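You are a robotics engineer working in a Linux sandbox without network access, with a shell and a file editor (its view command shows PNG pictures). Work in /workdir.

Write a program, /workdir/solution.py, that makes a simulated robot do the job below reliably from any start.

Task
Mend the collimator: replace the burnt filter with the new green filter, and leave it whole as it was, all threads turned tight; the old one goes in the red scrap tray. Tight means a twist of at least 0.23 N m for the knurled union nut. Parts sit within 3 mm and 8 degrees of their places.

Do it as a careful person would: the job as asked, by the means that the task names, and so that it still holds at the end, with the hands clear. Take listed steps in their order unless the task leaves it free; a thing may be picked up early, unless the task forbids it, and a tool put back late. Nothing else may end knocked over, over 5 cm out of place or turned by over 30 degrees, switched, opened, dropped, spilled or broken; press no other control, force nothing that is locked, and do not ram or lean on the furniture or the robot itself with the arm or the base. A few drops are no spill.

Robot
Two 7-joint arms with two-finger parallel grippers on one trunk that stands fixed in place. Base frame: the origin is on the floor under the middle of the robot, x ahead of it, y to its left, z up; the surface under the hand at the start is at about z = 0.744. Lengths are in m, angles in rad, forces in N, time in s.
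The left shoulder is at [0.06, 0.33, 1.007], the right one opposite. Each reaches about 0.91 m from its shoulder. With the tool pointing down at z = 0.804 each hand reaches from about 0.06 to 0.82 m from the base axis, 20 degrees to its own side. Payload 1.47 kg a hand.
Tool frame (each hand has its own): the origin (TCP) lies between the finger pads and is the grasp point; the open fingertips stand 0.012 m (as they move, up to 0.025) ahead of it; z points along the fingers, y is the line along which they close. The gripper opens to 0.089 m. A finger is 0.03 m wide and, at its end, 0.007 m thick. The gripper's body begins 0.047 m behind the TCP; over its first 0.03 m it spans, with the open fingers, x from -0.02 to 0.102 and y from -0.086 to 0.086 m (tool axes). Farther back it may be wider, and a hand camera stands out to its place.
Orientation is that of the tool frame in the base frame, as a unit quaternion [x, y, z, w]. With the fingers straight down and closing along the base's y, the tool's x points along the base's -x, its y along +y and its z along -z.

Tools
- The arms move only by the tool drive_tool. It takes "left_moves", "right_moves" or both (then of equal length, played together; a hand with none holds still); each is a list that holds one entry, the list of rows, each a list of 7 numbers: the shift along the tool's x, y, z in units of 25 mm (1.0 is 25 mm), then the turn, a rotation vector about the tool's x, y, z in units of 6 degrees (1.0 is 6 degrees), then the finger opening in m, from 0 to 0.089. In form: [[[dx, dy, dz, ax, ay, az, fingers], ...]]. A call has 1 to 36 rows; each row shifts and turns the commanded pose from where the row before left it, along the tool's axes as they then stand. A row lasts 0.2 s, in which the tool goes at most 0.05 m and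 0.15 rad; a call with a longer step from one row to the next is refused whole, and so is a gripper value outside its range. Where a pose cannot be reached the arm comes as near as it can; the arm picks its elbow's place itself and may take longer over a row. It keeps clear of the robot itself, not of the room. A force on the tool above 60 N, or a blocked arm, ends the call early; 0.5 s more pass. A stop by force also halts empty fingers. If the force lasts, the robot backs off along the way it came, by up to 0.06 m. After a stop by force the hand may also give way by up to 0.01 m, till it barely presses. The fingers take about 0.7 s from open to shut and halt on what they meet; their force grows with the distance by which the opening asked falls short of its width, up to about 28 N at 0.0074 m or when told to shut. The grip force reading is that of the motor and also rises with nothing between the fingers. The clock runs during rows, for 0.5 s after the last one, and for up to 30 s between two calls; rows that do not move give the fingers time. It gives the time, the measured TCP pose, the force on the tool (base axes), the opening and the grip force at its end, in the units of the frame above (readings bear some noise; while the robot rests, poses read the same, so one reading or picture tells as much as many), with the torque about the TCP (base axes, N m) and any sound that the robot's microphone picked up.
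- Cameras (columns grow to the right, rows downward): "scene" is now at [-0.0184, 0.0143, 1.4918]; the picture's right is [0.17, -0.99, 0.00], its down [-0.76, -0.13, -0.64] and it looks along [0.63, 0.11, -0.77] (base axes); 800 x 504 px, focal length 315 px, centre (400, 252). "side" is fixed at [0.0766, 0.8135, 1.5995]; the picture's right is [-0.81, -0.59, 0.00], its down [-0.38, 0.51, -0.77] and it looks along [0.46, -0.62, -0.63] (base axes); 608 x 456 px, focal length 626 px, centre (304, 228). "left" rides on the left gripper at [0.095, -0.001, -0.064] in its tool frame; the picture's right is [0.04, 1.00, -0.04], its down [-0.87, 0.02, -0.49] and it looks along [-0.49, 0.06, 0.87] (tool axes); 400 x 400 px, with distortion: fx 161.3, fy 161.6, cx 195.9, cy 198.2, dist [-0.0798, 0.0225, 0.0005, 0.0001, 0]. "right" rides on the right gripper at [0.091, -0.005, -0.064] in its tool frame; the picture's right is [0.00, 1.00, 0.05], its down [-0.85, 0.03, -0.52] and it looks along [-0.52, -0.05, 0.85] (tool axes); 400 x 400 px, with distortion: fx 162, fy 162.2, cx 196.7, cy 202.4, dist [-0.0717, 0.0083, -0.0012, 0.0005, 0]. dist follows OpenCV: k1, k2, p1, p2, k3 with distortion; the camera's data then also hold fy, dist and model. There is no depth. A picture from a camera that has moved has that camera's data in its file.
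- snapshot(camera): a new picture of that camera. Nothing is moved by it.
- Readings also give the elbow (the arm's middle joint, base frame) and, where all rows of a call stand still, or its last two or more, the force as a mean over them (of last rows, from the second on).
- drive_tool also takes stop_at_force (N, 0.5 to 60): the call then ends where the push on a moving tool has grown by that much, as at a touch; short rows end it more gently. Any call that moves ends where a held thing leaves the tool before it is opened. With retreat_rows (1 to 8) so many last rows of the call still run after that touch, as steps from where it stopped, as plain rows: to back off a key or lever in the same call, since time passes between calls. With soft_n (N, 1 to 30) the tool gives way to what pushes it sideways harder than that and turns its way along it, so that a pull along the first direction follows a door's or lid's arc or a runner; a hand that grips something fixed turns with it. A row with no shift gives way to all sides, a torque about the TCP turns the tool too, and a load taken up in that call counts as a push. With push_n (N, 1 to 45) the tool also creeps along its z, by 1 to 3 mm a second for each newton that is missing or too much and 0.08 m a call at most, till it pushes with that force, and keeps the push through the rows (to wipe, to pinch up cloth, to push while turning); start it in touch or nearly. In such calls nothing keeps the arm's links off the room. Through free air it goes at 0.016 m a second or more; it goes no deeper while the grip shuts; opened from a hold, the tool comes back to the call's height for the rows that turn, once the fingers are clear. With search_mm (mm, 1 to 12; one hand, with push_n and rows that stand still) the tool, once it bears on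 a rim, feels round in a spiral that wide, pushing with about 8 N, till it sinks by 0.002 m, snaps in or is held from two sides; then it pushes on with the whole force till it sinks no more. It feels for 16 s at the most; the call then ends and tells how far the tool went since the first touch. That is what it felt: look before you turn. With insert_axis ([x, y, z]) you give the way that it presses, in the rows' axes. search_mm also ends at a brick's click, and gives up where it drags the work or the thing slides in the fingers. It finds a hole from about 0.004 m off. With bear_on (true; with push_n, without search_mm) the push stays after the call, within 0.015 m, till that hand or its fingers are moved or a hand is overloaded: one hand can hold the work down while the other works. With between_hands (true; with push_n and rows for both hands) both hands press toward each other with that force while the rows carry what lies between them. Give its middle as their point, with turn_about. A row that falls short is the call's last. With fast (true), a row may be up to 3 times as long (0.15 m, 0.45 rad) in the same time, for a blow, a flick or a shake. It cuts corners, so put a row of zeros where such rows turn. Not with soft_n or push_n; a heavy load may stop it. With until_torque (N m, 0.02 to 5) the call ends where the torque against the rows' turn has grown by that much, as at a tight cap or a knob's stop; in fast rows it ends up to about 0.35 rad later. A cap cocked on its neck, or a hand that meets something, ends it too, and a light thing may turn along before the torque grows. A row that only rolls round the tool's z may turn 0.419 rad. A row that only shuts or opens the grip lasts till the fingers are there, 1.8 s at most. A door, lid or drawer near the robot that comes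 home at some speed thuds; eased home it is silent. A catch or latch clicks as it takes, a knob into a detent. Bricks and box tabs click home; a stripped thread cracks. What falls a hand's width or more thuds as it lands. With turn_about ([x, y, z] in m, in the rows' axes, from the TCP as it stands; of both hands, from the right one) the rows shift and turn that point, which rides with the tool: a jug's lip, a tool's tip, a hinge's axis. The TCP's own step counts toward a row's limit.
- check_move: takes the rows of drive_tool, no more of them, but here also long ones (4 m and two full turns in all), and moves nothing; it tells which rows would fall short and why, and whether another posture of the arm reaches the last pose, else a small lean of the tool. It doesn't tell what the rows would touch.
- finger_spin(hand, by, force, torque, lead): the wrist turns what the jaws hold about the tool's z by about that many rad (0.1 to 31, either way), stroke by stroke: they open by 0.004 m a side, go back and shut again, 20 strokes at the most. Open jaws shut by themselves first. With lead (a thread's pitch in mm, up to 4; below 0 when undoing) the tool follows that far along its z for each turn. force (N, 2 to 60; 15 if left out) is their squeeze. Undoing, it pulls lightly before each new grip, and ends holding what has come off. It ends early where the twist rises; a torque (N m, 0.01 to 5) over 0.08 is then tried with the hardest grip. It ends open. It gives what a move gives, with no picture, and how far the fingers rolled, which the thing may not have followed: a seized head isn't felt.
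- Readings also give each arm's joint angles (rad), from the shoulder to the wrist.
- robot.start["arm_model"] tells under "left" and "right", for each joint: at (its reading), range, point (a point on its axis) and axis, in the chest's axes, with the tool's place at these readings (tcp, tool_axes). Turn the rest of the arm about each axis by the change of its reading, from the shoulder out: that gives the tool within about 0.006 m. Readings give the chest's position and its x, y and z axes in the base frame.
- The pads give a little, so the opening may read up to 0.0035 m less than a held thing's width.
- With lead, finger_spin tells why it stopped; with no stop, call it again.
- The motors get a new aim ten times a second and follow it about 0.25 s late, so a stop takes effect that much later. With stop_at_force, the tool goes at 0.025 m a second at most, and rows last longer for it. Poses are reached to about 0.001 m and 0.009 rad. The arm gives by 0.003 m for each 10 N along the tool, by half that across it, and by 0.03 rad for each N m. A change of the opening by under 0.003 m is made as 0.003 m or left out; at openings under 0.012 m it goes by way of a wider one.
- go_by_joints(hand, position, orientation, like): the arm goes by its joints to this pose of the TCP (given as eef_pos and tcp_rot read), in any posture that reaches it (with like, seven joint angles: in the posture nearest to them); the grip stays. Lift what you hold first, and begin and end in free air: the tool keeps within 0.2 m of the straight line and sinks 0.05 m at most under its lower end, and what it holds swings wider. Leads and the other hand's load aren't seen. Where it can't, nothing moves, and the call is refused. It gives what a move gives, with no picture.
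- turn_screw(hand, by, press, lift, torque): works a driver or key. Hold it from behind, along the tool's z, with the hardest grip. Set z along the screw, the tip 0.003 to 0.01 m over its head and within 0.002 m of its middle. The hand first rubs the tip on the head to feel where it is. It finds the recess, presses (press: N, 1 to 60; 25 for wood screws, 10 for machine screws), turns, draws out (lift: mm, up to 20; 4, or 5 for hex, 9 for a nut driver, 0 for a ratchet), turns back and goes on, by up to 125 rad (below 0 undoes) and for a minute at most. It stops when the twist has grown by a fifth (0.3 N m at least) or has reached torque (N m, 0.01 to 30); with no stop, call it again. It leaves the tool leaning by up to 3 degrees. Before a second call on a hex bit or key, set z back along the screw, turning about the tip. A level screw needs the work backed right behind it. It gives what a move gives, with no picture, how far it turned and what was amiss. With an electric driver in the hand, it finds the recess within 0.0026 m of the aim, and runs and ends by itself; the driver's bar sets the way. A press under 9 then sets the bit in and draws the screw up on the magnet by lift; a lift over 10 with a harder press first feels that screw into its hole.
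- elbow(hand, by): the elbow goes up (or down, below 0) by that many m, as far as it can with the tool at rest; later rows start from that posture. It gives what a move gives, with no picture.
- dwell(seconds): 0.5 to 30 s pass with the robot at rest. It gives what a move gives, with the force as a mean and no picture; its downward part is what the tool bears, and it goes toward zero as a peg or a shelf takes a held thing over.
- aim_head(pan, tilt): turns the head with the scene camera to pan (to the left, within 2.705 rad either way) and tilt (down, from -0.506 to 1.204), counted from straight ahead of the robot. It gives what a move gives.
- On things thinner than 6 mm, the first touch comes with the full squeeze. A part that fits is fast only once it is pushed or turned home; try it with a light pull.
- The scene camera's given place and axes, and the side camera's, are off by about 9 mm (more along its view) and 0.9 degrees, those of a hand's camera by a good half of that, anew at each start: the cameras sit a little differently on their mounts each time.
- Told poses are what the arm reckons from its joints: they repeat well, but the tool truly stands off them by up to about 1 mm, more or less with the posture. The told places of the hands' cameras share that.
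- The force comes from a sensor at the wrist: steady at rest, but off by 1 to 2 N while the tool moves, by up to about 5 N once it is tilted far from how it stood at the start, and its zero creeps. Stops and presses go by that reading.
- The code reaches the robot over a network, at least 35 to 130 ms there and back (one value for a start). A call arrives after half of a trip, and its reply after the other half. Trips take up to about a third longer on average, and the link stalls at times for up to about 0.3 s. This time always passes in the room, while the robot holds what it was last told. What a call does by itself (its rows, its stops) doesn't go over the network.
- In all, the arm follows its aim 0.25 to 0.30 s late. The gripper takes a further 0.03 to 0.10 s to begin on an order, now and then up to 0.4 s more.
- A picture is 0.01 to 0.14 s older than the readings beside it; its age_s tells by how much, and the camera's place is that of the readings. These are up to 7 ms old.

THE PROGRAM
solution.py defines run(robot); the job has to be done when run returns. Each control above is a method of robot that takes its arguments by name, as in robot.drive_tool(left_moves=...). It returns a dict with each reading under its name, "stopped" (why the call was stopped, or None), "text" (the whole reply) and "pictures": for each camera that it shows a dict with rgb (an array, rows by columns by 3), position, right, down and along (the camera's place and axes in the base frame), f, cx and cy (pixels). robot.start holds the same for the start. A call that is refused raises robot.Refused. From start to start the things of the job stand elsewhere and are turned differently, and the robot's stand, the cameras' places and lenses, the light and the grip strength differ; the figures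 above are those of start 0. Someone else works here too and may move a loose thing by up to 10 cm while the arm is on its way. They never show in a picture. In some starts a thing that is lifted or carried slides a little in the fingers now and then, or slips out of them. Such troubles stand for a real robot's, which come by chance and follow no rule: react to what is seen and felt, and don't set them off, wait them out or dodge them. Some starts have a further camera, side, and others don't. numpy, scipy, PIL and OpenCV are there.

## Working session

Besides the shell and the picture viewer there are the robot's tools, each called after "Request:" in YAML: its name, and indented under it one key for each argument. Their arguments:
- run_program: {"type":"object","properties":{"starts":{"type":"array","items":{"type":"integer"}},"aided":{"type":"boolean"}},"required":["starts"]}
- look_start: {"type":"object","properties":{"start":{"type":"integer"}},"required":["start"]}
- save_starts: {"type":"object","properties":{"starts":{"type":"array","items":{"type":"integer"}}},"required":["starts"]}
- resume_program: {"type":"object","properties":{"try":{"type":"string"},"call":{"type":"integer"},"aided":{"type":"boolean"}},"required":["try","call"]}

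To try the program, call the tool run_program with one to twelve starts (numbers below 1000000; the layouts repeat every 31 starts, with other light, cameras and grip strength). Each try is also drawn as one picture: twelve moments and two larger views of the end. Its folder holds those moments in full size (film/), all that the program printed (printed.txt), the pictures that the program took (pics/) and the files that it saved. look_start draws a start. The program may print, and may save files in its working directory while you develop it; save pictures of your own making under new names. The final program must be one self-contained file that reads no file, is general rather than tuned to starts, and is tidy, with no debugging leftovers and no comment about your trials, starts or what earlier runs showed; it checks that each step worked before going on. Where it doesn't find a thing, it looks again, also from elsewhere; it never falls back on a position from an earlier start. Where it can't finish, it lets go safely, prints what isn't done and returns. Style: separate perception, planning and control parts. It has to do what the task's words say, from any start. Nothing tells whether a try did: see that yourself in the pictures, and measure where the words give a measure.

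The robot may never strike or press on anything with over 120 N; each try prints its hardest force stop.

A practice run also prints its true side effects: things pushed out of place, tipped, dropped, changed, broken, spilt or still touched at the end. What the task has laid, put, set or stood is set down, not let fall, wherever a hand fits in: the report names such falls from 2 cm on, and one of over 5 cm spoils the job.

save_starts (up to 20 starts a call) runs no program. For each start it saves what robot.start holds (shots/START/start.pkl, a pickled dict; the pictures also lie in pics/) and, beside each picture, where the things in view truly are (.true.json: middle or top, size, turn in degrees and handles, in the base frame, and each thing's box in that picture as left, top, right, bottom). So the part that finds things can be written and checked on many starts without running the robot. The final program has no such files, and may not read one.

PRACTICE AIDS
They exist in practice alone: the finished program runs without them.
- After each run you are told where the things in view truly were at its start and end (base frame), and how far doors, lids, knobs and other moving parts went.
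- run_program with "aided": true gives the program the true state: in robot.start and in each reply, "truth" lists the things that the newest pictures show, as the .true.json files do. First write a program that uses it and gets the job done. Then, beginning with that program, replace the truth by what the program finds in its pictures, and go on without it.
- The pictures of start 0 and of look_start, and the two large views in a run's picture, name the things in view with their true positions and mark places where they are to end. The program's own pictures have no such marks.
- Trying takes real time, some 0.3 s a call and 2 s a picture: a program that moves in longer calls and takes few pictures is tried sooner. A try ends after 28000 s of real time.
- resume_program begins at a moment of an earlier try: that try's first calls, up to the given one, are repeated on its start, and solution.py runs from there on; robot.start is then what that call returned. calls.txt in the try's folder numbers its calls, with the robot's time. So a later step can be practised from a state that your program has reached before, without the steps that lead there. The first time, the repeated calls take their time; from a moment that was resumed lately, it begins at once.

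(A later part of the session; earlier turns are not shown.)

```bash
cd /workdir && cat src/job.py
```

```text
# ======================================================================================================================
# Control: turning the nut
# ======================================================================================================================

LEAD = 0.0015 / (2 * np.pi)
TIGHT = 0.40


class Turner:
    """Turns the nut on the stand in strokes."""

    def __init__(self, planner, arm, tilt):
        self.planner, self.scene, self.arm, self.tilt = planner, planner.scene, arm, tilt
        self.nut = self.scene.nut
        self.span = planner.span(arm, tilt)

    @property
    def roll(self):
        return wrap(split_axes(self.arm.aim.R)[1] - self.arm.outward(self.nut.pose.p))

    def pose(self, roll):
        return self.planner.grasp(self.nut, self.nut.pose, self.arm.outward(self.nut.pose.p) + roll, self.tilt)

    def regrip(self, roll):
        """Lets go, rolls to where a stroke begins and grips the nut again."""
        arm = self.arm
        if not arm.opening:
            arm.release(0.014)
        count = 1 + int(abs(roll - self.roll) / (0.25 if self.tilt else 0.4))
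        if arm.drive([self.pose(angle) for angle in np.linspace(self.roll, roll, count + 1)[1:]], fast=True):
            raise Mishap("the hand met something while going round the union nut")
        arm.tare()
        arm.grip(self.nut)

    def turn_by(self, angle, press=0.0, **options):
        """Turns the nut round the axis on which the jaws have centred, following its thread; tells if it was stopped."""
        scene, hand, start = self.scene, self.arm.pose, self.roll
        across = at_level(hand.R[:, 1], 0)
        scene.plate.pose = slid(scene.plate.pose, *across[:2] * ((hand.p - self.nut.pose.p) @ across))
        scene.restack()
        hold = relative(self.pose(start), hand).p
        angles = np.linspace(0, angle, 2 + int(abs(angle) / 0.13))[1:]
        poses = [self.pose(start + done) for done in angles]
        stopped = self.arm.drive([Pose(placed(hold, pose) + (LEAD * done - GIVE[2] * press) * UP, pose.R)
                                  for done, pose in zip(angles, poses)], **options)
        scene.nut_rise = np.clip(scene.nut_rise + LEAD * (self.roll - start), 0, THREAD_LENGTH)
        scene.restack()
        return bool(stopped)

    def stroke(self, end, limit, press):
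        """Turns the nut till the tool's roll is at the end; tells whether the twist reached the limit before."""
        count = 1 + int(abs(end - self.roll) / 1.4)
        angle = (end - self.roll) / count
        return any(self.turn_by(angle, press, until_torque=max(0.08, limit + np.sign(angle) * self.arm.wrench[1, 2]))
                   for _ in range(count))

    def lifts_off(self):
        """Tries the nut with a light pull."""
        height = self.arm.pose.p[2]
        return not self.arm.feel(raised(self.arm.aim, 0.007), 5, step=0.0012) and self.arm.pose.p[2] > height + 0.0045

    def undo(self):
        """Unscrews the nut, and ends holding it just above the thread."""
        for _ in range(int(8 * np.pi / self.span) + 2):
            self.regrip(-self.span)
            held = relative(self.arm.pose, self.nut.pose)
            if self.scene.nut_rise < THREAD_LENGTH or not self.lifts_off():
                if self.stroke(self.span, 0.75, -2.0):
                    self.stroke(max(self.roll - 0.3, -self.span - 0.1), 0.3, 0)
                if not self.lifts_off():
                    continue
            self.scene.nut_rise = THREAD_LENGTH
            self.nut.pose = Pose(chained(self.arm.pose, held).p, np.eye(3))
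            return
        raise Unfinished("the union nut doesn't come off")

    def do_up(self):
        """Runs the nut down till it resists and tightens it. It must have gone down its whole thread."""
        for _ in range(int(8 * np.pi / self.span) + 4):
            if self.roll < 0.3 - self.span:
                self.regrip(self.span)
            if self.stroke(-self.span, 0.12, 1.5) and self.tighten():
                if self.scene.nut_rise > 0.3 * THREAD_LENGTH:
                    self.scene.sound_layers = 0
                    raise Mishap("the union nut jams on its thread")
                return
        raise Mishap("the union nut doesn't come tight")

    def tighten(self):
        """Turns on in small steps; tells whether the nut bore the twist that counts as tight."""
        for _ in range(30):
            if self.arm.wrench[1, 2] > TIGHT:
                return True
            if self.roll < -self.span:
                self.regrip(self.span / 2)
            self.turn_by(-0.035)
        return False


# ======================================================================================================================
# Control: the job
# ======================================================================================================================

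MOST_STEPS = 40
SURVEY_SPOTS = ((0.545, 0.14), (0.545, -0.02))
FURTHER_SPOTS = ((0.47, 0.26), (0.42, 0.05), (0.6, 0.3))


class Job:
    def __init__(self, robot):
        self.robot = robot
        self.arms = [Arm(robot, "right"), Arm(robot, "left")]
        self.arm = self.arms[-1]
        self.scene = Scene()
        self.planner = Planner(self.scene, self.arms)
        self.first_views = {}
        self.just_found = []

    # ---- getting about

    def use(self, arm):
        """Gives the work area to one arm."""
        if arm is not self.arm or arm.contorted:
            self.rest()
        self.arm = arm

    def rest(self):
        arm = self.arm
        with suppress(Mishap):
            arm.go(within_reach(arm, Pose(at_level(arm.aim.p, 1.08), arm.aim.R)))
        if arm.pose.p[2] < 1.0:
            raise Mishap(f"the {arm.side} hand doesn't get clear of the table")
        arm.go_afresh(Pose(np.array([0.36, 1.2 * arm.shoulder[1], 1.1]), tool_axes(-arm.sense)))

    def travel(self, goal, opening=None):
        arm, load = self.arm, self.arm.load
        if opening and not load:
            arm.opening = opening
        try:
            arm.go(*self.planner.way(arm, goal, max(arm.opening, arm.reading("grip_width")), load, arm.held))
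        except Mishap:
            if arm.load is load:
                self.planner.shunned.append(goal)
            raise

    def by_nearness(self, point):
        return sorted(self.arms, key=lambda arm: apart(point, arm.shoulder) - 0.05 * (arm is self.arm))

    # ---- looking

    def overlook(self, point, height):
        """Takes a picture from about straight above a point."""
        heading = self.arm.outward(point)
        pose = Pose(at_level(point - 0.03 * toward(heading), self.scene.table + height), tool_axes(heading, 0.45))
        self.travel(within_reach(self.arm, pose), WIDE_OPEN)
        return self.arm.look()

    def look_over(self, arm, spots):
        """Takes pictures of the table from high above."""
        self.use(arm)
        views = []
        for x, y in spots:
            self.travel(Pose(np.array([x, arm.sense * y, 1.04]), tool_axes(0, 0.26)), WIDE_OPEN)
            views.append(arm.look())
        return views

    def look_round(self, arm, point):
        """Takes pictures of a point from near by, from as many sides as an arm gets to."""
        views = []
        for pose in self.planner.viewpoints(arm, point, 3):
            self.use(arm)
            self.travel(pose, 0.07)
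            views.append(arm.look())
        return views

    def find_slabs(self, views):
        """Finds the stand, the board and the tray, adding views from further places till all are seen."""
        further = list(product(reversed(self.arms), FURTHER_SPOTS))
        for slab in self.scene.slabs:
            while not self.scene.discover(slab, sum(views.values(), [])):
                if not further:
                    raise Unfinished(f"the {slab.name} isn't to be seen")
                arm, spot = further.pop(0)
                views[arm] += self.look_over(arm, [spot])

    def calibrate(self, views):
        for _ in range(2):
            changes, share = self.scene.measure([views[arm] for arm in self.arms])
            for arm, change in zip(self.arms, changes):
                arm.mount = arm.mount + change
                views[arm] = [view.remounted(change) for view in views[arm]]
        self.scene.map_strangers(sum(views.values(), []))
        return share

    def survey(self):
        """Finds the slabs, measures the collimator and sets the cameras' mounts right."""
        scene, views = self.scene, {}
        for _ in range(3):
            for arm in self.arms:
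                seen = self.look_over(arm, SURVEY_SPOTS)
                change = mount_from_fingers(seen)
                arm.mount, views[arm] = arm.mount + change, [view.remounted(change) for view in seen]
            self.find_slabs(views)
            self.calibrate(views)
            for arm in reversed(self.arms):
                views[arm] += self.look_round(arm, scene.tube.middle)
            if self.keep_sight(scene.plate, views[self.arm][-1]) and self.calibrate(views) > 0.5:
                break
        self.first_views = {arm: [(view, scene.cover(view)) for view in views[arm]] for arm in self.arms}
        scene.new.last_seen = scene.board.pose.p

    def keep_sight(self, slab, view):
        """Updates a slab's place, looking from higher up if need be; tells whether the view has it where it was."""
        before = slab.pose.p
        if self.scene.track(slab, view):
            return apart(slab.pose.p, before) < 0.006
        for shift, height in (((0, 0, 0), 0.17), ((-0.06, 0.08, 0), 0.26), ((-0.06, -0.08, 0), 0.26)):
            if self.scene.track(slab, self.overlook(before + shift, height)):
                return False
        raise Unfinished(f"the {slab.name} isn't to be seen")

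    def likely_spots(self, part):
        """Looks for a lost part, first where it was and then farther around. The steel nut has no colour to go by."""
        scene, arms = self.scene, self.by_nearness(part.last_seen)
        if part is not scene.nut:
            self.use(arms[0])
            yield from scene.spots_like(part, [self.overlook(part.last_seen, 0.16)])[:2]
        for arm in arms:
            views = self.look_over(arm, SURVEY_SPOTS)
            for slab in scene.slabs:
                scene.track(slab, min(views, key=lambda view: apart(view.p, slab.pose.p)))
            if part is not scene.nut:
                yield from scene.spots_like(part, views + self.look_over(arm, FURTHER_SPOTS))[:3]
            yield from scene.spots_changed(part, views, self.first_views[arm])[:3]

    def search(self, part):
        """Finds a lost part and how it lies. It goes round twice, as the part may still have been rolling."""
        for _ in range(2):
            tried = []
            for spot in self.likely_spots(part):
                if all(apart(spot, old) > 0.02 for old in tried):
                    tried.append(spot)
                    self.scene.map_strangers([], [spot])
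                    views = self.look_round(self.by_nearness(spot)[0], spot + part.height / 2 * UP)
                    if views and self.scene.inspect(part, views, spot):
                        self.just_found.append(part)
                        return self.scene.map_strangers(views)
        raise Unfinished(f"the {part.name} isn't to be found")

    def take_stock(self):
        """Sees what is on the stand, which may be a part that has fallen back, and what is still on the board."""
        scene = self.scene
        fallen = [part for part in scene.parts if not part.pose and apart(part.last_seen, scene.plate.pose.p) < 0.03]
        scene.stack += fallen[:1]
        scene.restack()
        for _ in range(2):
            top = scene.stack[-1].middle if scene.stack else scene.seat(scene.new)
            views = self.look_round(self.by_nearness(top)[0], top + 0.02 * UP) or [self.overlook(top, 0.17)]
            if self.keep_sight(scene.plate, views[0]):
                break
        scene.check_stack(views)
        if scene.loose:
            scene.check_loose(self.overlook(scene.board.pose.p, 0.16))

    def sight(self, part):
        """Takes a new look at a part that isn't held and at its neighbours; tells whether all are where they were."""
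        scene, view = self.scene, self.arm.look()
        if part in scene.stack:
            return self.keep_sight(scene.plate, view)
        if not scene.follow(part, [view]) and self.just_found.count(part) < 2:
            part.lose()
        return scene.check_loose(view, spare=self.just_found + [part])

    def sight_load(self, view):
        """Sees how far the held part has slid down in the fingers; tells whether it was seen."""
        seen = self.scene.follow(self.arm.load, [view], (0.0002, 0.0002, 0.004))
        self.arm.take(self.arm.load)
        return seen

    # ---- picking

    def reach_round(self, part, grasp):
        """Brings the open jaws down around a part; gives up, with the hand clear, if something has been moved."""
        arm, hold = self.arm, grasp.p - part.pose.p
        top = self.scene.tube if part in self.scene.stack and part is self.scene.nut else part
        above = max(HOVER, placed(top.points, top.pose)[:, 2].max() + 0.04 - grasp.p[2])
        self.travel(raised(grasp, above), part.gap(relative(grasp, part.pose)) + JAW_ROOM)
        if not self.sight(part):
            return False
        grasp = Pose(part.pose.p + hold, grasp.R)
        arm.go(raised(grasp, above - 0.008))
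        if arm.feel(arm.trued(grasp), 6):
            raise Mishap(f"the fingers met something on the way to the {part.name}")
        if apart(grasp.p, arm.pose.p) > 0.001:
            arm.drive([arm.trued(grasp)])
        return True

    def lift(self, part, height):
        """Sees how a part sits in the jaws and lifts it straight up."""
        arm, scene = self.arm, self.scene
        part.pose = chained(arm.pose, part.squeezed(relative(arm.pose, part.pose)))
        scene.follow(part, [arm.look()])
        if part in scene.stack:
            scene.unstack()
        arm.take(part)
        self.just_found.clear()
        goal = raised(arm.aim, height)
        if arm.feel(goal, 8) and arm.feel(goal, 12):
            raise Mishap(f"the {part.name} is caught")

    def unscrew(self):
        scene, nut, strokes = self.scene, self.scene.nut, self.planner.strokes()
        if strokes is None:
            raise Unfinished("the union nut is out of reach")
        self.use(strokes.arm)
        turner = Turner(self.planner, self.arm, strokes.tilt)
        if not self.reach_round(nut, turner.pose(0 if strokes.tilt else np.pi / 2 - strokes.span)):
            return False
        turner.undo()
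        height = scene.tube.pose.p[2] + scene.tube.height + 0.01 - nut.pose.p[2]
        if not reaches(self.arm, raised(self.arm.aim, height)):
            self.arm.drive([turner.pose(roll) for roll in np.arange(turner.roll, 0, -0.13)])
        self.lift(nut, height)
        return True

    def pick(self, part, goal):
        """Picks a part up; gives where it is to go first, or none if things weren't where they had been."""
        if part is self.scene.nut and part in self.scene.stack:
            return goal if self.unscrew() else None
        transfer = self.planner.transfer(part, goal, self.arm)
        if transfer is None:
            raise Unfinished(f"the {part.name} is out of reach")
        self.use(transfer.arm)
        try:
            if not self.reach_round(part, transfer.grasp):
                return None
            self.arm.grip(part)
        except Mishap:
            self.planner.shunned.append(transfer.grasp)
            raise
        self.lift(part, 0.02)
        return transfer.goal

    # ---- placing

    def bring_over(self, part, stop, goal):
        """Carries the held part over its next stop; gives the tool's pose to set it down there, if there is one."""
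        arm, scene = self.arm, self.scene
        for looked_before in (False, True):
            spots = None if stop is goal else self.planner.relay_spots(part, goal)
            pose = self.planner.placing(arm, part, arm.held, stop, spots).pose
            if pose is None:
                return None
            self.travel(raised(pose, HOVER + scene.tube.height * (part is scene.nut and stop is scene.plate)))
            view = arm.look()
            if stop is not scene.plate:
                if looked_before or pose.R[2, 0] > 0.55 or self.keep_sight(stop, view):
                    return pose
            elif self.keep_sight(stop, view) and self.sight_load(view):
                return self.planner.setting(part, arm.held, pose.R, scene.seat(part))
        return None

    def set_down(self, part, pose):
        arm, scene = self.arm, self.scene
        arm.touch_down(pose, 3)
        if arm.pose.p[2] > pose.p[2] + 0.012:
            self.planner.shunned.append(pose)
            raise Mishap(f"something is in the way of the {part.name}")
        arm.release()
        standing = lean_of(part.pose) < 0.2
        if standing:
            part.pose = Pose(at_level(part.pose.p, scene.level(part.pose.p)), np.eye(3))
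        arm.go(raised(arm.aim, HOVER))
        if not (standing and scene.follow(part, [arm.look()])):
            part.lose()

    def over_seat(self, part):
        return part.pose.p[2] - self.scene.seat(part)[2]

    def insert(self, part, pose):
        """Sets a ring or the tube into its seat, feeling round for it if it lands on the rim."""
        arm, scene = self.arm, self.scene
        arm.touch_down(pose, 4)
        if self.over_seat(part) > 0.0012:
            self.sight_load(arm.look())
        landed = self.over_seat(part)
        if 0.0012 < landed < 0.007:
            arm.drive([arm.aim] * 5, push_n=5, search_mm=4, insert_axis=(-arm.aim.R[2]).tolist())
            arm.check_load()
        if not -0.004 < self.over_seat(part) < max(0.002, landed - 0.002):
            scene.sound_layers = max(0, len(scene.stack) - 1)
            raise Mishap(f"the {part.name} doesn't go into its seat")
        arm.release()
        scene.stack.append(part)
        scene.restack()
        arm.go(raised(Pose(arm.aim.p, pose.R), HOVER))
        view = arm.look()
        scene.track(scene.plate, view)
        if not scene.follow(part, [view]) or apart(part.pose.p, scene.seat(part)) > 0.0025:
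            raise Mishap(f"the {part.name} doesn't sit in its seat")

    def screw_on(self, nut, pose):
        """Lowers the nut over the tube onto its thread and turns it tight."""
        arm, scene = self.arm, self.scene
        arm.go(Pose(at_level(pose.p, arm.aim.p[2] - 0.003), pose.R))
        arm.touch_down(pose, 3)
        if self.over_seat(nut) > 0.008:
            raise Mishap("the union nut doesn't get down to its thread")
        arm.load = None
        scene.stack.append(nut)
        scene.restack()
        Turner(self.planner, arm, np.arcsin(pose.R[2, 0]) * (pose.R[2, 0] > 0.05)).do_up()
        arm.release()
        arm.go(within_reach(arm, raised(arm.aim, 0.09)))

    def deliver(self, part, stop, goal):
        """Takes the held part to the next stop on the way to its goal, or else to the board."""
        scene = self.scene
        pose = self.bring_over(part, stop, goal)
        if pose is None and stop is not scene.board:
            return self.deliver(part, scene.board, goal)
        if pose is None:
            raise Unfinished(f"there is no place within reach for the {part.name}")
        if stop is not scene.plate:
            return self.set_down(part, pose)
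        (self.screw_on if part is scene.nut else self.insert)(part, pose)
        scene.sound_layers = len(scene.stack)

    # ---- the steps

    def step(self):
        """Makes the next move; tells whether the job is done."""
        scene = self.scene
        if not scene.wanted and scene.tube not in scene.stack:
            view = self.overlook(scene.plate.pose.p, 0.13)
            if not self.keep_sight(scene.plate, view):
                return False
            scene.sort_rings(view)
        for part in scene.parts:
            if not part.pose:
                self.search(part)
        move = self.planner.next_move()
        if move is None:
            return True
        part, goal = move
        try:
            stop = self.pick(part, goal)
            if stop:
                self.deliver(part, stop, goal)
        except Mishap:
            if part in scene.loose and not self.arm.load:
                part.lose()
            raise
        return False

    def back_off(self):
        """After a mishap: gets the hand clear and empty."""
        arm, scene = self.arm, self.scene
        if not arm.load and not arm.opening:
            arm.release()
        over_tube = scene.tube in scene.stack and apart(arm.aim.p, scene.plate.pose.p) < 0.05
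        rise = max(0.01, scene.table + (0.18 if over_tube else 0.11) - arm.aim.p[2])
        arm.feel(within_reach(arm, raised(arm.aim, rise)), 15)
        if arm.load:
            self.deliver(arm.load, scene.board, scene.board)

    def mend(self):
        shaken = False
        self.survey()
        for _ in range(MOST_STEPS):
            try:
                if shaken:
                    self.back_off()
                    self.take_stock()
                    shaken = False
                if self.step():
                    return
            except Mishap as mishap:
                print(f"Trying again: {mishap}.")
                shaken = True
        raise Unfinished("too much has gone wrong")

    def left_to_do(self):
        scene = self.scene
        sound = scene.stack[:scene.sound_layers]
        steps = {"put the burnt filter in the tray": scene.old in scene.loose and scene.tray.beyond(scene.old.middle) < 0,
                 "fit the green filter": scene.new in sound,
                 "put the collimator together and tighten its nut": sound == scene.wanted}
        return [step for step, done in steps.items() if not done]

    def leave(self):
        """Sets down what is still held, on the board or else straight below, and takes the hand away."""
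        arm, scene = self.arm, self.scene
        with suppress(Mishap, Unfinished, self.robot.Refused):
            if arm.load:
                self.back_off()
        with suppress(Mishap, self.robot.Refused):
            if arm.load:
                arm.feel(Pose(at_level(arm.aim.p, scene.table), arm.aim.R), 4)
            if not arm.opening:
                arm.release()
        with suppress(Mishap, Unfinished, self.robot.Refused):
            self.rest()


def run(robot):
    job = Job(robot)
    try:
        job.mend()
    except (Mishap, Unfinished, robot.Refused) as trouble:
        print(f"Stopped: {trouble}. Not done: {'; '.join(job.left_to_do())}.")
    job.leave()
```

```bash
cd /workdir && cat src/ctl.py && cat src/geo.py
```

```text
# ======================================================================================================================
# Control: one arm
# ======================================================================================================================

WIDE_OPEN = 0.089
GIVE = np.array([0.00015, 0.00015, 0.0003])


class Mishap(Exception):
    """A step went wrong and may be tried again."""


class Unfinished(Exception):
    """The job can't be completed."""


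class Arm:
    """Moves one arm, and keeps its commanded pose, its readings and what it holds."""

    def __init__(self, robot, side):
        self.robot, self.side, self.reply = robot, side, robot.start
        model = robot.start["arm_model"][side]
        self.shoulder = np.array(robot.start["chest position"]) + model["point"][0]
        self.sense = np.sign(self.shoulder[1])
        self.aim, self.opening = self.pose, WIDE_OPEN
        self.mount, self.unloaded = np.zeros(6), np.zeros((2, 3))
        self.load = self.held = self.gap = None
        self.knocks = 0

    def reading(self, name):
        return np.array(self.reply[f"{self.side}_{name}"], float)

    @property
    def pose(self):
        return Pose(self.reading("eef_pos"), Rotation.from_quat(self.reading("tcp_rot")).as_matrix())

    @property
    def roll(self):
        return self.sense * self.reading("joint angles")[6]

    @property
    def contorted(self):
        joints = self.reading("joint angles")
        return np.abs(joints[[0, 2, 4]]).max() > 1.9 or joints[5] < -0.2

    @property
    def wrench(self):
        """Force and torque on the tool since it was last in free air."""
        return np.array([self.reading("wrist_force"), self.reading("wrist_torque")]) - self.unloaded @ self.pose.R.T

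    def tare(self):
        self.unloaded = self.unloaded + self.wrench @ self.pose.R

    def outward(self, point):
        return bearing(point - self.shoulder)

    def look(self):
        picture = dict(self.robot.snapshot(camera=self.side)["pictures"][self.side])
        return View(picture, self.pose, float(self.reading("grip_width")), self.mount)

    def drive(self, poses, **options):
        """Plays the poses as rows; gives why it was stopped, if it was."""
        for first in range(0, len(poses), 36):
            path = [self.aim] + poses[first:first + 36]
            steps = [relative(before, after) for before, after in zip(path, path[1:])]
            rows = np.array([[*step.p / 0.025, *np.degrees(rotvec_of(step.R)) / 6, self.opening] for step in steps])
            self.reply = self.robot.drive_tool(**{f"{self.side}_moves": [rows.tolist()]}, **options)
            if self.load:
                self.load.pose = chained(self.pose, self.held)
            if self.reply["stopped"] or "push_n" in options:
                self.reckon_aim(Pose(self.pose.p, path[-1].R) if "stop_at_force" in options else self.pose)
                return self.reply["stopped"]
            self.reckon_aim(path[-1])
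        return None

    def reckon_aim(self, aim):
        """The commanded pose isn't told: it can differ from the measured one only by the arm's give and its play."""
        force, torque = self.wrench
        relaxed = Pose(self.pose.p - GIVE * force, turn(-0.03 * torque) @ self.pose.R)
        play = relative(relaxed, aim)
        self.aim = chained(relaxed, Pose(np.clip(0.7 * play.p, -0.0008, 0.0008),
                                         turn(np.clip(0.7 * rotvec_of(play.R), -0.008, 0.008))))

    def go(self, *corners):
        """Moves through free air by way of the corners, gently if something is held."""
        for _ in range(3):
            poses, start = [], self.aim
            for corner in corners:
                leg = between(self, start, corner, *((0.025, 0.14) if self.load else (0.035, 0.3)))
                poses += [within_reach(self, pose) for pose in leg + leg[-1:]]
                start = corner
            stopped = self.drive(poses[:-2] + [corners[-1]] * 2, fast=not self.load)
            self.check_load()
            miss = relative(corners[-1], self.pose)
            if stopped or np.linalg.norm(self.wrench[0]) > 12:
                self.knocks += 1
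                raise (Mishap if self.knocks < 3 else Unfinished)(f"the {self.side} arm met something on its way")
            if np.linalg.norm(miss.p) < 0.004 and np.linalg.norm(rotvec_of(miss.R)) < 0.03:
                return self.tare()
            corners = corners[-1:]
        raise Mishap(f"the {self.side} arm doesn't get to its pose")

    def go_afresh(self, pose):
        """Goes to a pose high in free air, into a posture like the one at the start."""
        try:
            self.reply = self.robot.go_by_joints(hand=self.side, position=pose.p.tolist(),
                                                 orientation=Rotation.from_matrix(pose.R).as_quat().tolist(),
                                                 like=list(self.robot.start[f"{self.side}_joint angles"]))
            self.aim = self.pose
        except self.robot.Refused:
            self.go(pose)

    def trued(self, pose):
        """The aim that brings the tool to a pose straight below, given how far it now stands beside its aim."""
        return Pose(pose.p + at_level(self.aim.p - self.pose.p, 0), pose.R)

    def feel(self, goal, force, step=0.005):
        """Moves straight to a pose or till it is resisted; tells whether it was."""
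        stopped = self.drive(between(self, self.aim, goal, step, 0.05), stop_at_force=force)
        self.check_load()
        return bool(stopped)

    def touch_down(self, goal, force):
        """Lowers the tool toward the goal, and a little past it, till it bears on something."""
        self.feel(raised(self.trued(goal), 0.008), 4, step=0.004)
        goal, before = self.trued(goal), np.inf
        for _ in range(4):
            met = self.feel(raised(goal, -0.01), force, step=0.001)
            high = self.pose.p[2] - goal.p[2]
            if not met or high < 0.0007 or before - high < 0.0005:
                break
            before = high

    def jaws(self, opening):
        self.opening = opening
        self.drive([self.aim])

    def holds(self):
        return -0.0045 < self.reading("grip_width") - self.gap < 0.003

    def grip(self, part):
        self.gap = part.gap(relative(self.pose, part.pose))
        self.jaws(0.0)
        if not self.holds():
            self.drive([self.aim] * 2)
        if not self.holds():
            raise Mishap(f"the jaws missed the {part.name}")

    def take(self, part):
        self.load, self.held = part, relative(self.pose, part.pose)

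    def release(self, room=JAW_ROOM):
        self.load = None
        self.jaws(min(WIDE_OPEN, float(self.reading("grip_width")) + room))

    def check_load(self):
        if self.load and not self.holds():
            part, self.load = self.load, None
            part.lose()
            raise Mishap(f"the {part.name} slipped out")
"""Mends the collimator: takes it apart, scraps the burnt filter, fits the green one and tightens the nut."""

from collections import namedtuple
from contextlib import suppress
from functools import lru_cache
from itertools import product

import cv2
import numpy as np
from scipy.ndimage import gaussian_filter1d
from scipy.spatial.transform import Rotation

# ======================================================================================================================
# Geometry
# ======================================================================================================================

UP = np.array([0.0, 0.0, 1.0])
Pose = namedtuple("Pose", "p R")


def unit(v):
    return v / np.linalg.norm(v)


def turn(rotvec):
    return cv2.Rodrigues(np.asarray(rotvec, float))[0]


def rotvec_of(R):
    return Rotation.from_matrix(R).as_rotvec()


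def wrap(angle):
    return (angle + np.pi) % (2 * np.pi) - np.pi


def bearing(v):
    return np.arctan2(v[1], v[0])


def toward(angle):
    return np.array([np.cos(angle), np.sin(angle), 0.0])


def at_level(point, z):
    return np.array([point[0], point[1], z])


def apart(a, b):
    """Distance as seen from above."""
    return np.linalg.norm((np.asarray(a) - b)[..., :2], axis=-1)


def placed(points, pose):
    return np.asarray(points) @ pose.R.T + pose.p


def raised(pose, dz):
    return Pose(pose.p + dz * UP, pose.R)


def slid(pose, dx, dy, yaw=0.0):
    return Pose(pose.p + [dx, dy, 0], turn(yaw * UP) @ pose.R)


def chained(frame, pose):
    return Pose(placed(pose.p, frame), frame.R @ pose.R)


def relative(frame, pose):
    return Pose((pose.p - frame.p) @ frame.R, frame.R.T @ pose.R)


def swing_to(axis):
    """Rotation vector of the shortest turn that takes UP to the axis."""
    return toward(bearing(axis) + np.pi / 2) * np.arctan2(np.hypot(*axis[:2]), axis[2])


def lean_of(pose):
    return np.linalg.norm(swing_to(pose.R[:, 2]))


def tool_axes(heading, tilt=0.0):
    """Tool pointing down, its camera toward the heading, its fingers tilted that way."""
    return turn(heading * UP) @ turn([0.0, -tilt, 0.0]) @ np.diag([1.0, -1.0, -1.0])


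def split_axes(R):
    """A tool orientation as (swing away from straight down, heading)."""
    swing = swing_to(-R[:, 2])
    return swing, bearing(turn(-swing) @ R[:, 0])


def lathe(*profile):
    """Points of a convex solid of revolution, from its (radius, height) pairs in mm."""
    angles = np.linspace(0, 2 * np.pi, 36, endpoint=False)
    return np.array([r * toward(a) + z * UP for r, z in profile for a in angles]) / 1000


def box(*spans):
    return np.array(list(product(*spans)), float)


def tip_ahead(opening):
    """How far the fingertips stand ahead of the TCP."""
    return np.sqrt(0.055 ** 2 - (opening / 2 - 0.009) ** 2) - 0.030
```

```bash
cd /workdir && cat src/plan.py
```

```text
# ======================================================================================================================
# Planning
# ======================================================================================================================

REACH = 0.627
MAX_ROLL = 2.6
ROLLS = np.linspace(-2.4, 2.4, 17)
TILTS = (0.0, 0.17, 0.34, 0.5)
RIGHTING_TILTS = np.arange(-0.75, 1.1, 0.15)
HOVER = 0.04
JAW_ROOM = 0.018

Choice = namedtuple("Choice", "cost pose")
Transfer = namedtuple("Transfer", "cost arm grasp goal")
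Strokes = namedtuple("Strokes", "cost arm tilt span")
NO_CHOICE = Choice(np.inf, None)


def cheapest(choices, default=NO_CHOICE):
    return min(choices, key=lambda choice: choice.cost, default=default)


def awkwardness(tilt):
    """The cost of a tilt; it is higher for one that lowers the camera toward the table."""
    return max(0.8 * tilt, -1.5 * tilt) + 3.5 * tilt ** 4


def misfit(part, lean):
    """The cost of letting go of a part at a lean: it rocks upright, may just do so, ends lying or stays upside down."""
    if lean < 1.4 * part.shape.safe_lean:
        return (lean > 0.01) + 1.5 * (lean / part.shape.safe_lean) ** 4
    return 16 + 6 * abs(lean - np.pi / 2) + 10 * (lean > 2.1)


def reaches(arm, pose):
    """Whether the wrist, which lies behind the TCP and beside the tool's axis, is near enough to the shoulder."""
    wrist = (pose.p - 0.247 * pose.R[:, 2] - arm.shoulder) @ pose.R
    return np.hypot(wrist[2], np.hypot(*wrist[:2]) - 0.076) <= REACH


def within_reach(arm, pose):
    for _ in range(200):
        if reaches(arm, pose):
            break
        pose = Pose(pose.p - 0.002 * toward(arm.outward(pose.p)), pose.R)
    return pose


def clearance(pose, opening, points):
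    """Distance from the gripper to the nearest of the points; below 0 if one is inside it."""
    half, tip = opening / 2, tip_ahead(opening)
    spans = np.array([[(-0.016, 0.016), (-1, half + 0.011), (-0.05, tip)],
                      [(-0.019, 0.019), (-1, half + 0.026), (-0.05, tip - 0.033)],
                      [(-0.019, 0.019), (-1, half + 0.042), (-0.08, -0.028)],
                      [(-0.025, 0.108), (-1, 0.055), (-0.25, -0.047)],
                      [(-0.05, 0.12), (-1, 0.06), (-0.25, -0.075)],
                      [(-0.09, 0.09), (-1, 0.09), (-0.33, -0.19)]])
    local = (points - pose.p) @ pose.R
    local[:, 1] = np.abs(local[:, 1])
    return np.maximum(spans[:, None, :, 0] - local, local - spans[:, None, :, 1]).max(2).min(initial=1.0)


def between(arm, start, goal, step, swing_step):
    """Even steps to a pose. The tool rolls the way round that keeps its last joint in range."""
    ends = []
    for pose in (start, goal):
        swing, heading = split_axes(pose.R)
        middle = arm.outward(pose.p) + (arm.roll if np.allclose(pose.R, arm.aim.R, atol=0.1) else 0)
        ends.append(np.array([*pose.p, *swing, middle + wrap(heading - middle)]))
    change = ends[1] - ends[0]
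    count = 1 + int(max(np.linalg.norm(change[:3]) / step, (np.linalg.norm(change[3:6]) + abs(change[6])) / swing_step))
    return [Pose(x[:3], turn(x[3:6]) @ tool_axes(x[6])) for x in np.linspace(*ends, count + 1)[1:]]


class Planner:
    """Chooses arms, grasps, parking places, viewpoints and ways."""

    def __init__(self, scene, arms):
        self.scene, self.arms = scene, arms
        self.shunned = []  # poses that have failed

    def next_move(self):
        """The part that has to be moved next and its goal, or none if the job is done."""
        scene, stack = self.scene, self.scene.stack
        if not scene.wanted or stack != scene.wanted[:scene.sound_layers]:
            return stack[-1], scene.tray if stack[-1] is scene.old else scene.board
        if scene.tray.beyond(scene.old.middle) > -0.01:
            return scene.old, scene.tray
        return (scene.wanted[len(stack)], scene.plate) if stack != scene.wanted else None

    def obstacles(self, spare=()):
        """Points on the known things, and points on whatever may stand beyond the free table."""
        scene = self.scene
        edge = np.linspace(-0.5, 0.5, 9)
        rim = np.vstack([box(edge, (-0.5, 0.5), (1,)), box((-0.5, 0.5), edge, (1,))])
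        known = [placed(part.points[::3], part.pose) for part in scene.parts if part.pose and part not in spare]
        known += [placed(rim * slab.size - 0.003 * UP, slab.pose) for slab in (scene.plate, scene.tray) if slab.pose]
        if scene.plate.pose and scene.plate not in spare:
            known.append(placed(BOSS[::3] * scene.scale, scene.plate.pose))
        unknown = [np.insert(scene.strangers, 2, scene.table + z, 1) for z in (0.03, 0.07, 0.12, 0.18)]
        return np.vstack(known + [np.zeros((0, 3))]), np.vstack(unknown)

    def rate(self, arm, pose, opening, obstacles, lift=HOVER + 0.02, caution=60):
        """A pose with its cost: infinite if it can't be taken or left upward, higher the nearer it comes to things."""
        camera_end = placed([0.115, 0, -0.047], pose)
        roll = wrap(split_axes(pose.R)[1] - arm.outward(pose.p))
        if not (reaches(arm, pose) and reaches(arm, raised(pose, lift))) or abs(roll) > MAX_ROLL \
                or camera_end[2] < self.scene.level(camera_end, 0.05) + 0.006:
            return NO_CHOICE
        known, unknown = (clearance(pose, opening, points) for points in obstacles)
        if known < 0.002:
            return NO_CHOICE
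        failures = sum(1 + (pose.R[:, 1] @ bad.R[:, 1]) ** 4 + 4 * (np.trace(pose.R.T @ bad.R) > 2.8)
                       for bad in self.shunned if apart(pose.p, bad.p) < 0.03)
        nearness = 100 * max(0, 0.016 - known) + caution * max(0, 0.012 - unknown)
        return Choice(nearness + 0.03 * roll ** 2 + failures, pose)

    def grasp(self, part, pose, heading, tilt, off_centre=0.0):
        """Tool pose that pinches a part, with the fingertips clear of what it rests on."""
        R = tool_axes(heading, tilt)
        gap = part.gap(relative(Pose(pose.p, R), pose))
        tip = part.pinch_point(pose) + part.bite * R[:, 2] + off_centre * R[:, 0]
        half = (gap + JAW_ROOM) / 2 + 0.007
        corners = placed(box((-0.015, 0.015), (-half, half), (0,)), Pose(tip, R))
        floors = np.array([self.scene.level(corner, 0.002) for corner in corners])
        if lean_of(pose) < 0.01:
            floors = np.maximum(floors, pose.p[2] + SPIGOT * self.scene.scale)
        lack = max(0, floors.max() + 0.0015 - corners[:, 2].min())
        aside = np.clip(lack / 0.005, 0, 1) * np.clip(0.018 * np.sin(tilt), -0.009, 0.009) * R[:, 0] * (not off_centre)
        return Pose(tip + aside + max(0, lack - aside[2]) * UP - tip_ahead(gap) * R[:, 2], R)

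    def grasps(self, arm, part):
        """The best grasp for each angle that the part's axis can have in the jaws."""
        scene, along = self.scene, bearing(part.pose.R[:, 2])
        obstacles = self.obstacles(scene.stack + [scene.plate] if part in scene.stack else [part])

        def rated(heading, tilt, extra=0.0):
            for off_centre in (0, 0.005, -0.005, 0.009, -0.009):
                pose = self.grasp(part, part.pose, heading, tilt, off_centre)
                gap = part.gap(relative(pose, part.pose))
                bite = tip_ahead(gap) - (part.pinch_point(part.pose) - pose.p) @ pose.R[:, 2]
                bite += 0.003 * (lean_of(part.pose) < 0.7)
                choice = self.rate(arm, pose, gap + JAW_ROOM, obstacles) if bite > 0 else NO_CHOICE
                if choice.pose:
                    return Choice(choice.cost + extra + 600 * max(0, 0.005 - bite) + 200 * abs(off_centre), pose)
            return NO_CHOICE

        if abs(part.pose.R[2, 2]) > 0.9999:
            found = [cheapest(rated(arm.outward(part.middle) + roll, tilt) for roll in ROLLS)
                     for tilt in (TILTS if part.upright else RIGHTING_TILTS)]
        else:
            found = [cheapest(rated(along + way + skew, tilt, 4 * abs(skew)) for skew in (0, -0.3, 0.3))
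                     for way, tilt in product((0, np.pi), RIGHTING_TILTS)]
        if abs(part.pose.R[2, 2]) < 0.35:
            found += [rated(along + way, tilt, 6) for way, tilt in product((-np.pi / 2, np.pi / 2), TILTS)]
        return [choice for choice in found if choice.pose]

    def spots(self, part, goal):
        """Places on a goal (the stand, the board or the tray) for a part, with their costs."""
        scene = self.scene
        if goal is scene.plate:
            return [(0, scene.seat(part))]
        inset = 0.042 if goal is scene.tray else part.radius + 0.01
        shares = (-1, 0, 1) if goal is scene.tray else np.linspace(-1, 1, 5)
        spots = placed(box(shares, shares, (0,)) * (goal.size / 2 - inset), goal.pose)
        spots[:, 2] = goal.top
        if goal is scene.tray:
            return [(20 * apart(spot, goal.pose.p), spot) for spot in spots]
        costs = 2 * apart(spots, scene.plate.pose.p)
        for other in scene.parts:
            if other.pose and other is not part:
                room = apart(spots[:, None], placed(other.points[::3], other.pose)).min(1) - part.radius
                costs += np.where(room < 0.015, np.inf, 4 * np.exp(-room / 0.025))
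        return sorted(zip(costs, spots), key=lambda entry: entry[0])

    def placing(self, arm, part, held, goal, spots=None):
        """Best tool pose to set down a part that has the pose held in the tool, as near to upright as it can be."""
        scene = self.scene
        angle = np.arctan2(held.R[0, 2], -held.R[2, 2])
        weight = 1 if goal is scene.board else 0.25
        if goal is scene.plate:
            leans = [(angle, 0)]
        elif part.gap(held) != part.width:
            leans = [(tilt, np.pi / 2) for tilt in TILTS]
        else:
            leans = [(tilt, abs(wrap(tilt - angle))) for tilt in (np.clip(angle, *RIGHTING_TILTS[[0, -1]]), *RIGHTING_TILTS)]
        tilts = [(tilt, awkwardness(tilt) + weight * misfit(part, lean)) for tilt, lean in leans]
        obstacles = self.obstacles([part] + (scene.stack + [goal] if goal is scene.plate else []))
        lift = scene.tube.height + HOVER if part is scene.nut and goal is scene.plate else HOVER + 0.02
        best = NO_CHOICE
        for (tilt, extra), (cost, spot), roll in product(tilts, spots or self.spots(part, goal), ROLLS):
            if cost + extra < best.cost:
                pose = self.setting(part, held, tool_axes(arm.outward(spot) + roll, tilt), spot)
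                rating = self.rate(arm, pose, part.gap(held) + JAW_ROOM, obstacles, lift).cost
                best = cheapest([best, Choice(cost + extra + rating, pose)])
        return best

    @staticmethod
    def setting(part, held, R, spot):
        """Tool pose with the axes R at which the held part, or else a fingertip, just rests on a spot."""
        tips = box((-0.015, 0.015), (0,), (tip_ahead(part.gap(held)),))
        lowest = (np.vstack([placed(part.points, held), tips]) @ R[2]).min()
        standing = R[2] @ held.R[:, 2] > 0.95
        return Pose(spot - at_level(R @ placed((0 if standing else part.height / 2) * UP, held), lowest), R)

    def transfer(self, part, goal, busy):
        """The best way to take a part to its goal. One that has to be righted or handed over goes to the board."""
        scene, options = self.scene, []
        direct = goal is scene.tray or part.upright
        for stop in ([goal] if direct else []) + [scene.board]:
            for arm in self.arms:
                for cost, grasp in self.grasps(arm, part):
                    held = part.squeezed(relative(grasp, part.pose))
                    cost += awkwardness(np.arcsin(grasp.R[2, 0])) + 0.6 * (arm is not busy)
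                    if cost < cheapest(options).cost:
                        spots = None if stop is goal else self.relay_spots(part, goal)
                        options.append(Transfer(cost + self.placing(arm, part, held, stop, spots).cost, arm, grasp, stop))
            if np.isfinite(cheapest(options).cost):
                return cheapest(options)
        return None

    def relay_spots(self, part, goal):
        spots = [(cost + 10 * apart(spot, goal.pose.p), spot) for cost, spot in self.spots(part, self.scene.board)]
        return sorted(spots, key=lambda entry: entry[0])

    def span(self, arm, tilt):
        """How far to either side of outward the tool can roll with the nut."""
        nut = self.scene.nut
        pose = Pose(self.scene.seat(nut) + (0.012 - self.scene.nut_rise) * UP, np.eye(3))
        return max([0] + [roll for roll in np.linspace(0.5, MAX_ROLL, 22)
                          if reaches(arm, self.grasp(nut, pose, arm.outward(pose.p) + roll, tilt))])

    def strokes(self):
        """The arm and tilt that turn the nut in the longest strokes and can lift it off and park it."""
        scene, nut, options = self.scene, self.scene.nut, []
        for arm, tilt in product(self.arms, TILTS):
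            grasp = self.grasp(nut, nut.pose, arm.outward(nut.middle), tilt)
            span = self.span(arm, tilt)
            if span and reaches(arm, raised(grasp, scene.tube.height + HOVER)):
                parking = self.placing(arm, nut, relative(grasp, nut.pose), scene.board).cost
                options.append(Strokes(3 * tilt + 2 / span + parking, arm, tilt, span))
        return cheapest(options, None)

    def viewpoints(self, arm, point, count):
        """Poses from which the camera sees a point from near by and from directions far apart."""
        obstacles, options = self.obstacles(), []
        for roll, (tilt, back), height in product(ROLLS[2:-2], ((0, 0), (0.3, 0.01), (0.6, 0.12)), (0.08, 0.13, 0.2)):
            heading = arm.outward(point) + roll
            wish = point + height * UP - back * toward(heading)
            pose = within_reach(arm, Pose(wish, tool_axes(heading, tilt)))
            if apart(pose.p, wish) < 0.05:
                choice = self.rate(arm, pose, 0.07, obstacles, lift=0, caution=200)
                options.append(Choice(choice.cost + 10 * height, choice.pose))
        options, chosen = [option for option in options if option.pose], []

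        def sight(pose):
            return unit(placed([0.093, 0, -0.064], pose) - point)

        while options and len(chosen) < count:
            chosen.append(min(options, key=lambda option: option.cost - 3 * min(
                [np.linalg.norm(sight(option.pose) - sight(pose)) for pose in chosen] or [sight(option.pose)[2]])).pose)
        return chosen

    def way(self, arm, goal, opening, load=None, held=None):
        """Corners of a way to a pose: up just far enough, across, and down."""
        known, unknown = self.obstacles([load])
        path = between(arm, arm.aim, goal, 0.02, 0.3)
        least = min(0, *(clearance(pose, opening, unknown) - 0.01 for pose in (arm.aim, goal)))

        def clear(pose):
            if load:
                points = placed(placed(load.points[::3], held), pose)
                under = known[apart(known[:, None], points).min(1) < 0.02]
                if points[:, 2].min() < under[:, 2].max(initial=0) + 0.012:
                    return False
            return clearance(pose, opening, known) > 0.012 and clearance(pose, opening, unknown) > least

        level = max(arm.aim.p[2], goal.p[2])
        while not all(clear(Pose(at_level(pose.p, level), pose.R)) for pose in path):
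            level += 0.01
        return [Pose(at_level(pose.p, level), pose.R) for pose in (arm.aim, goal) if level > pose.p[2] + 0.003] + [goal]
```

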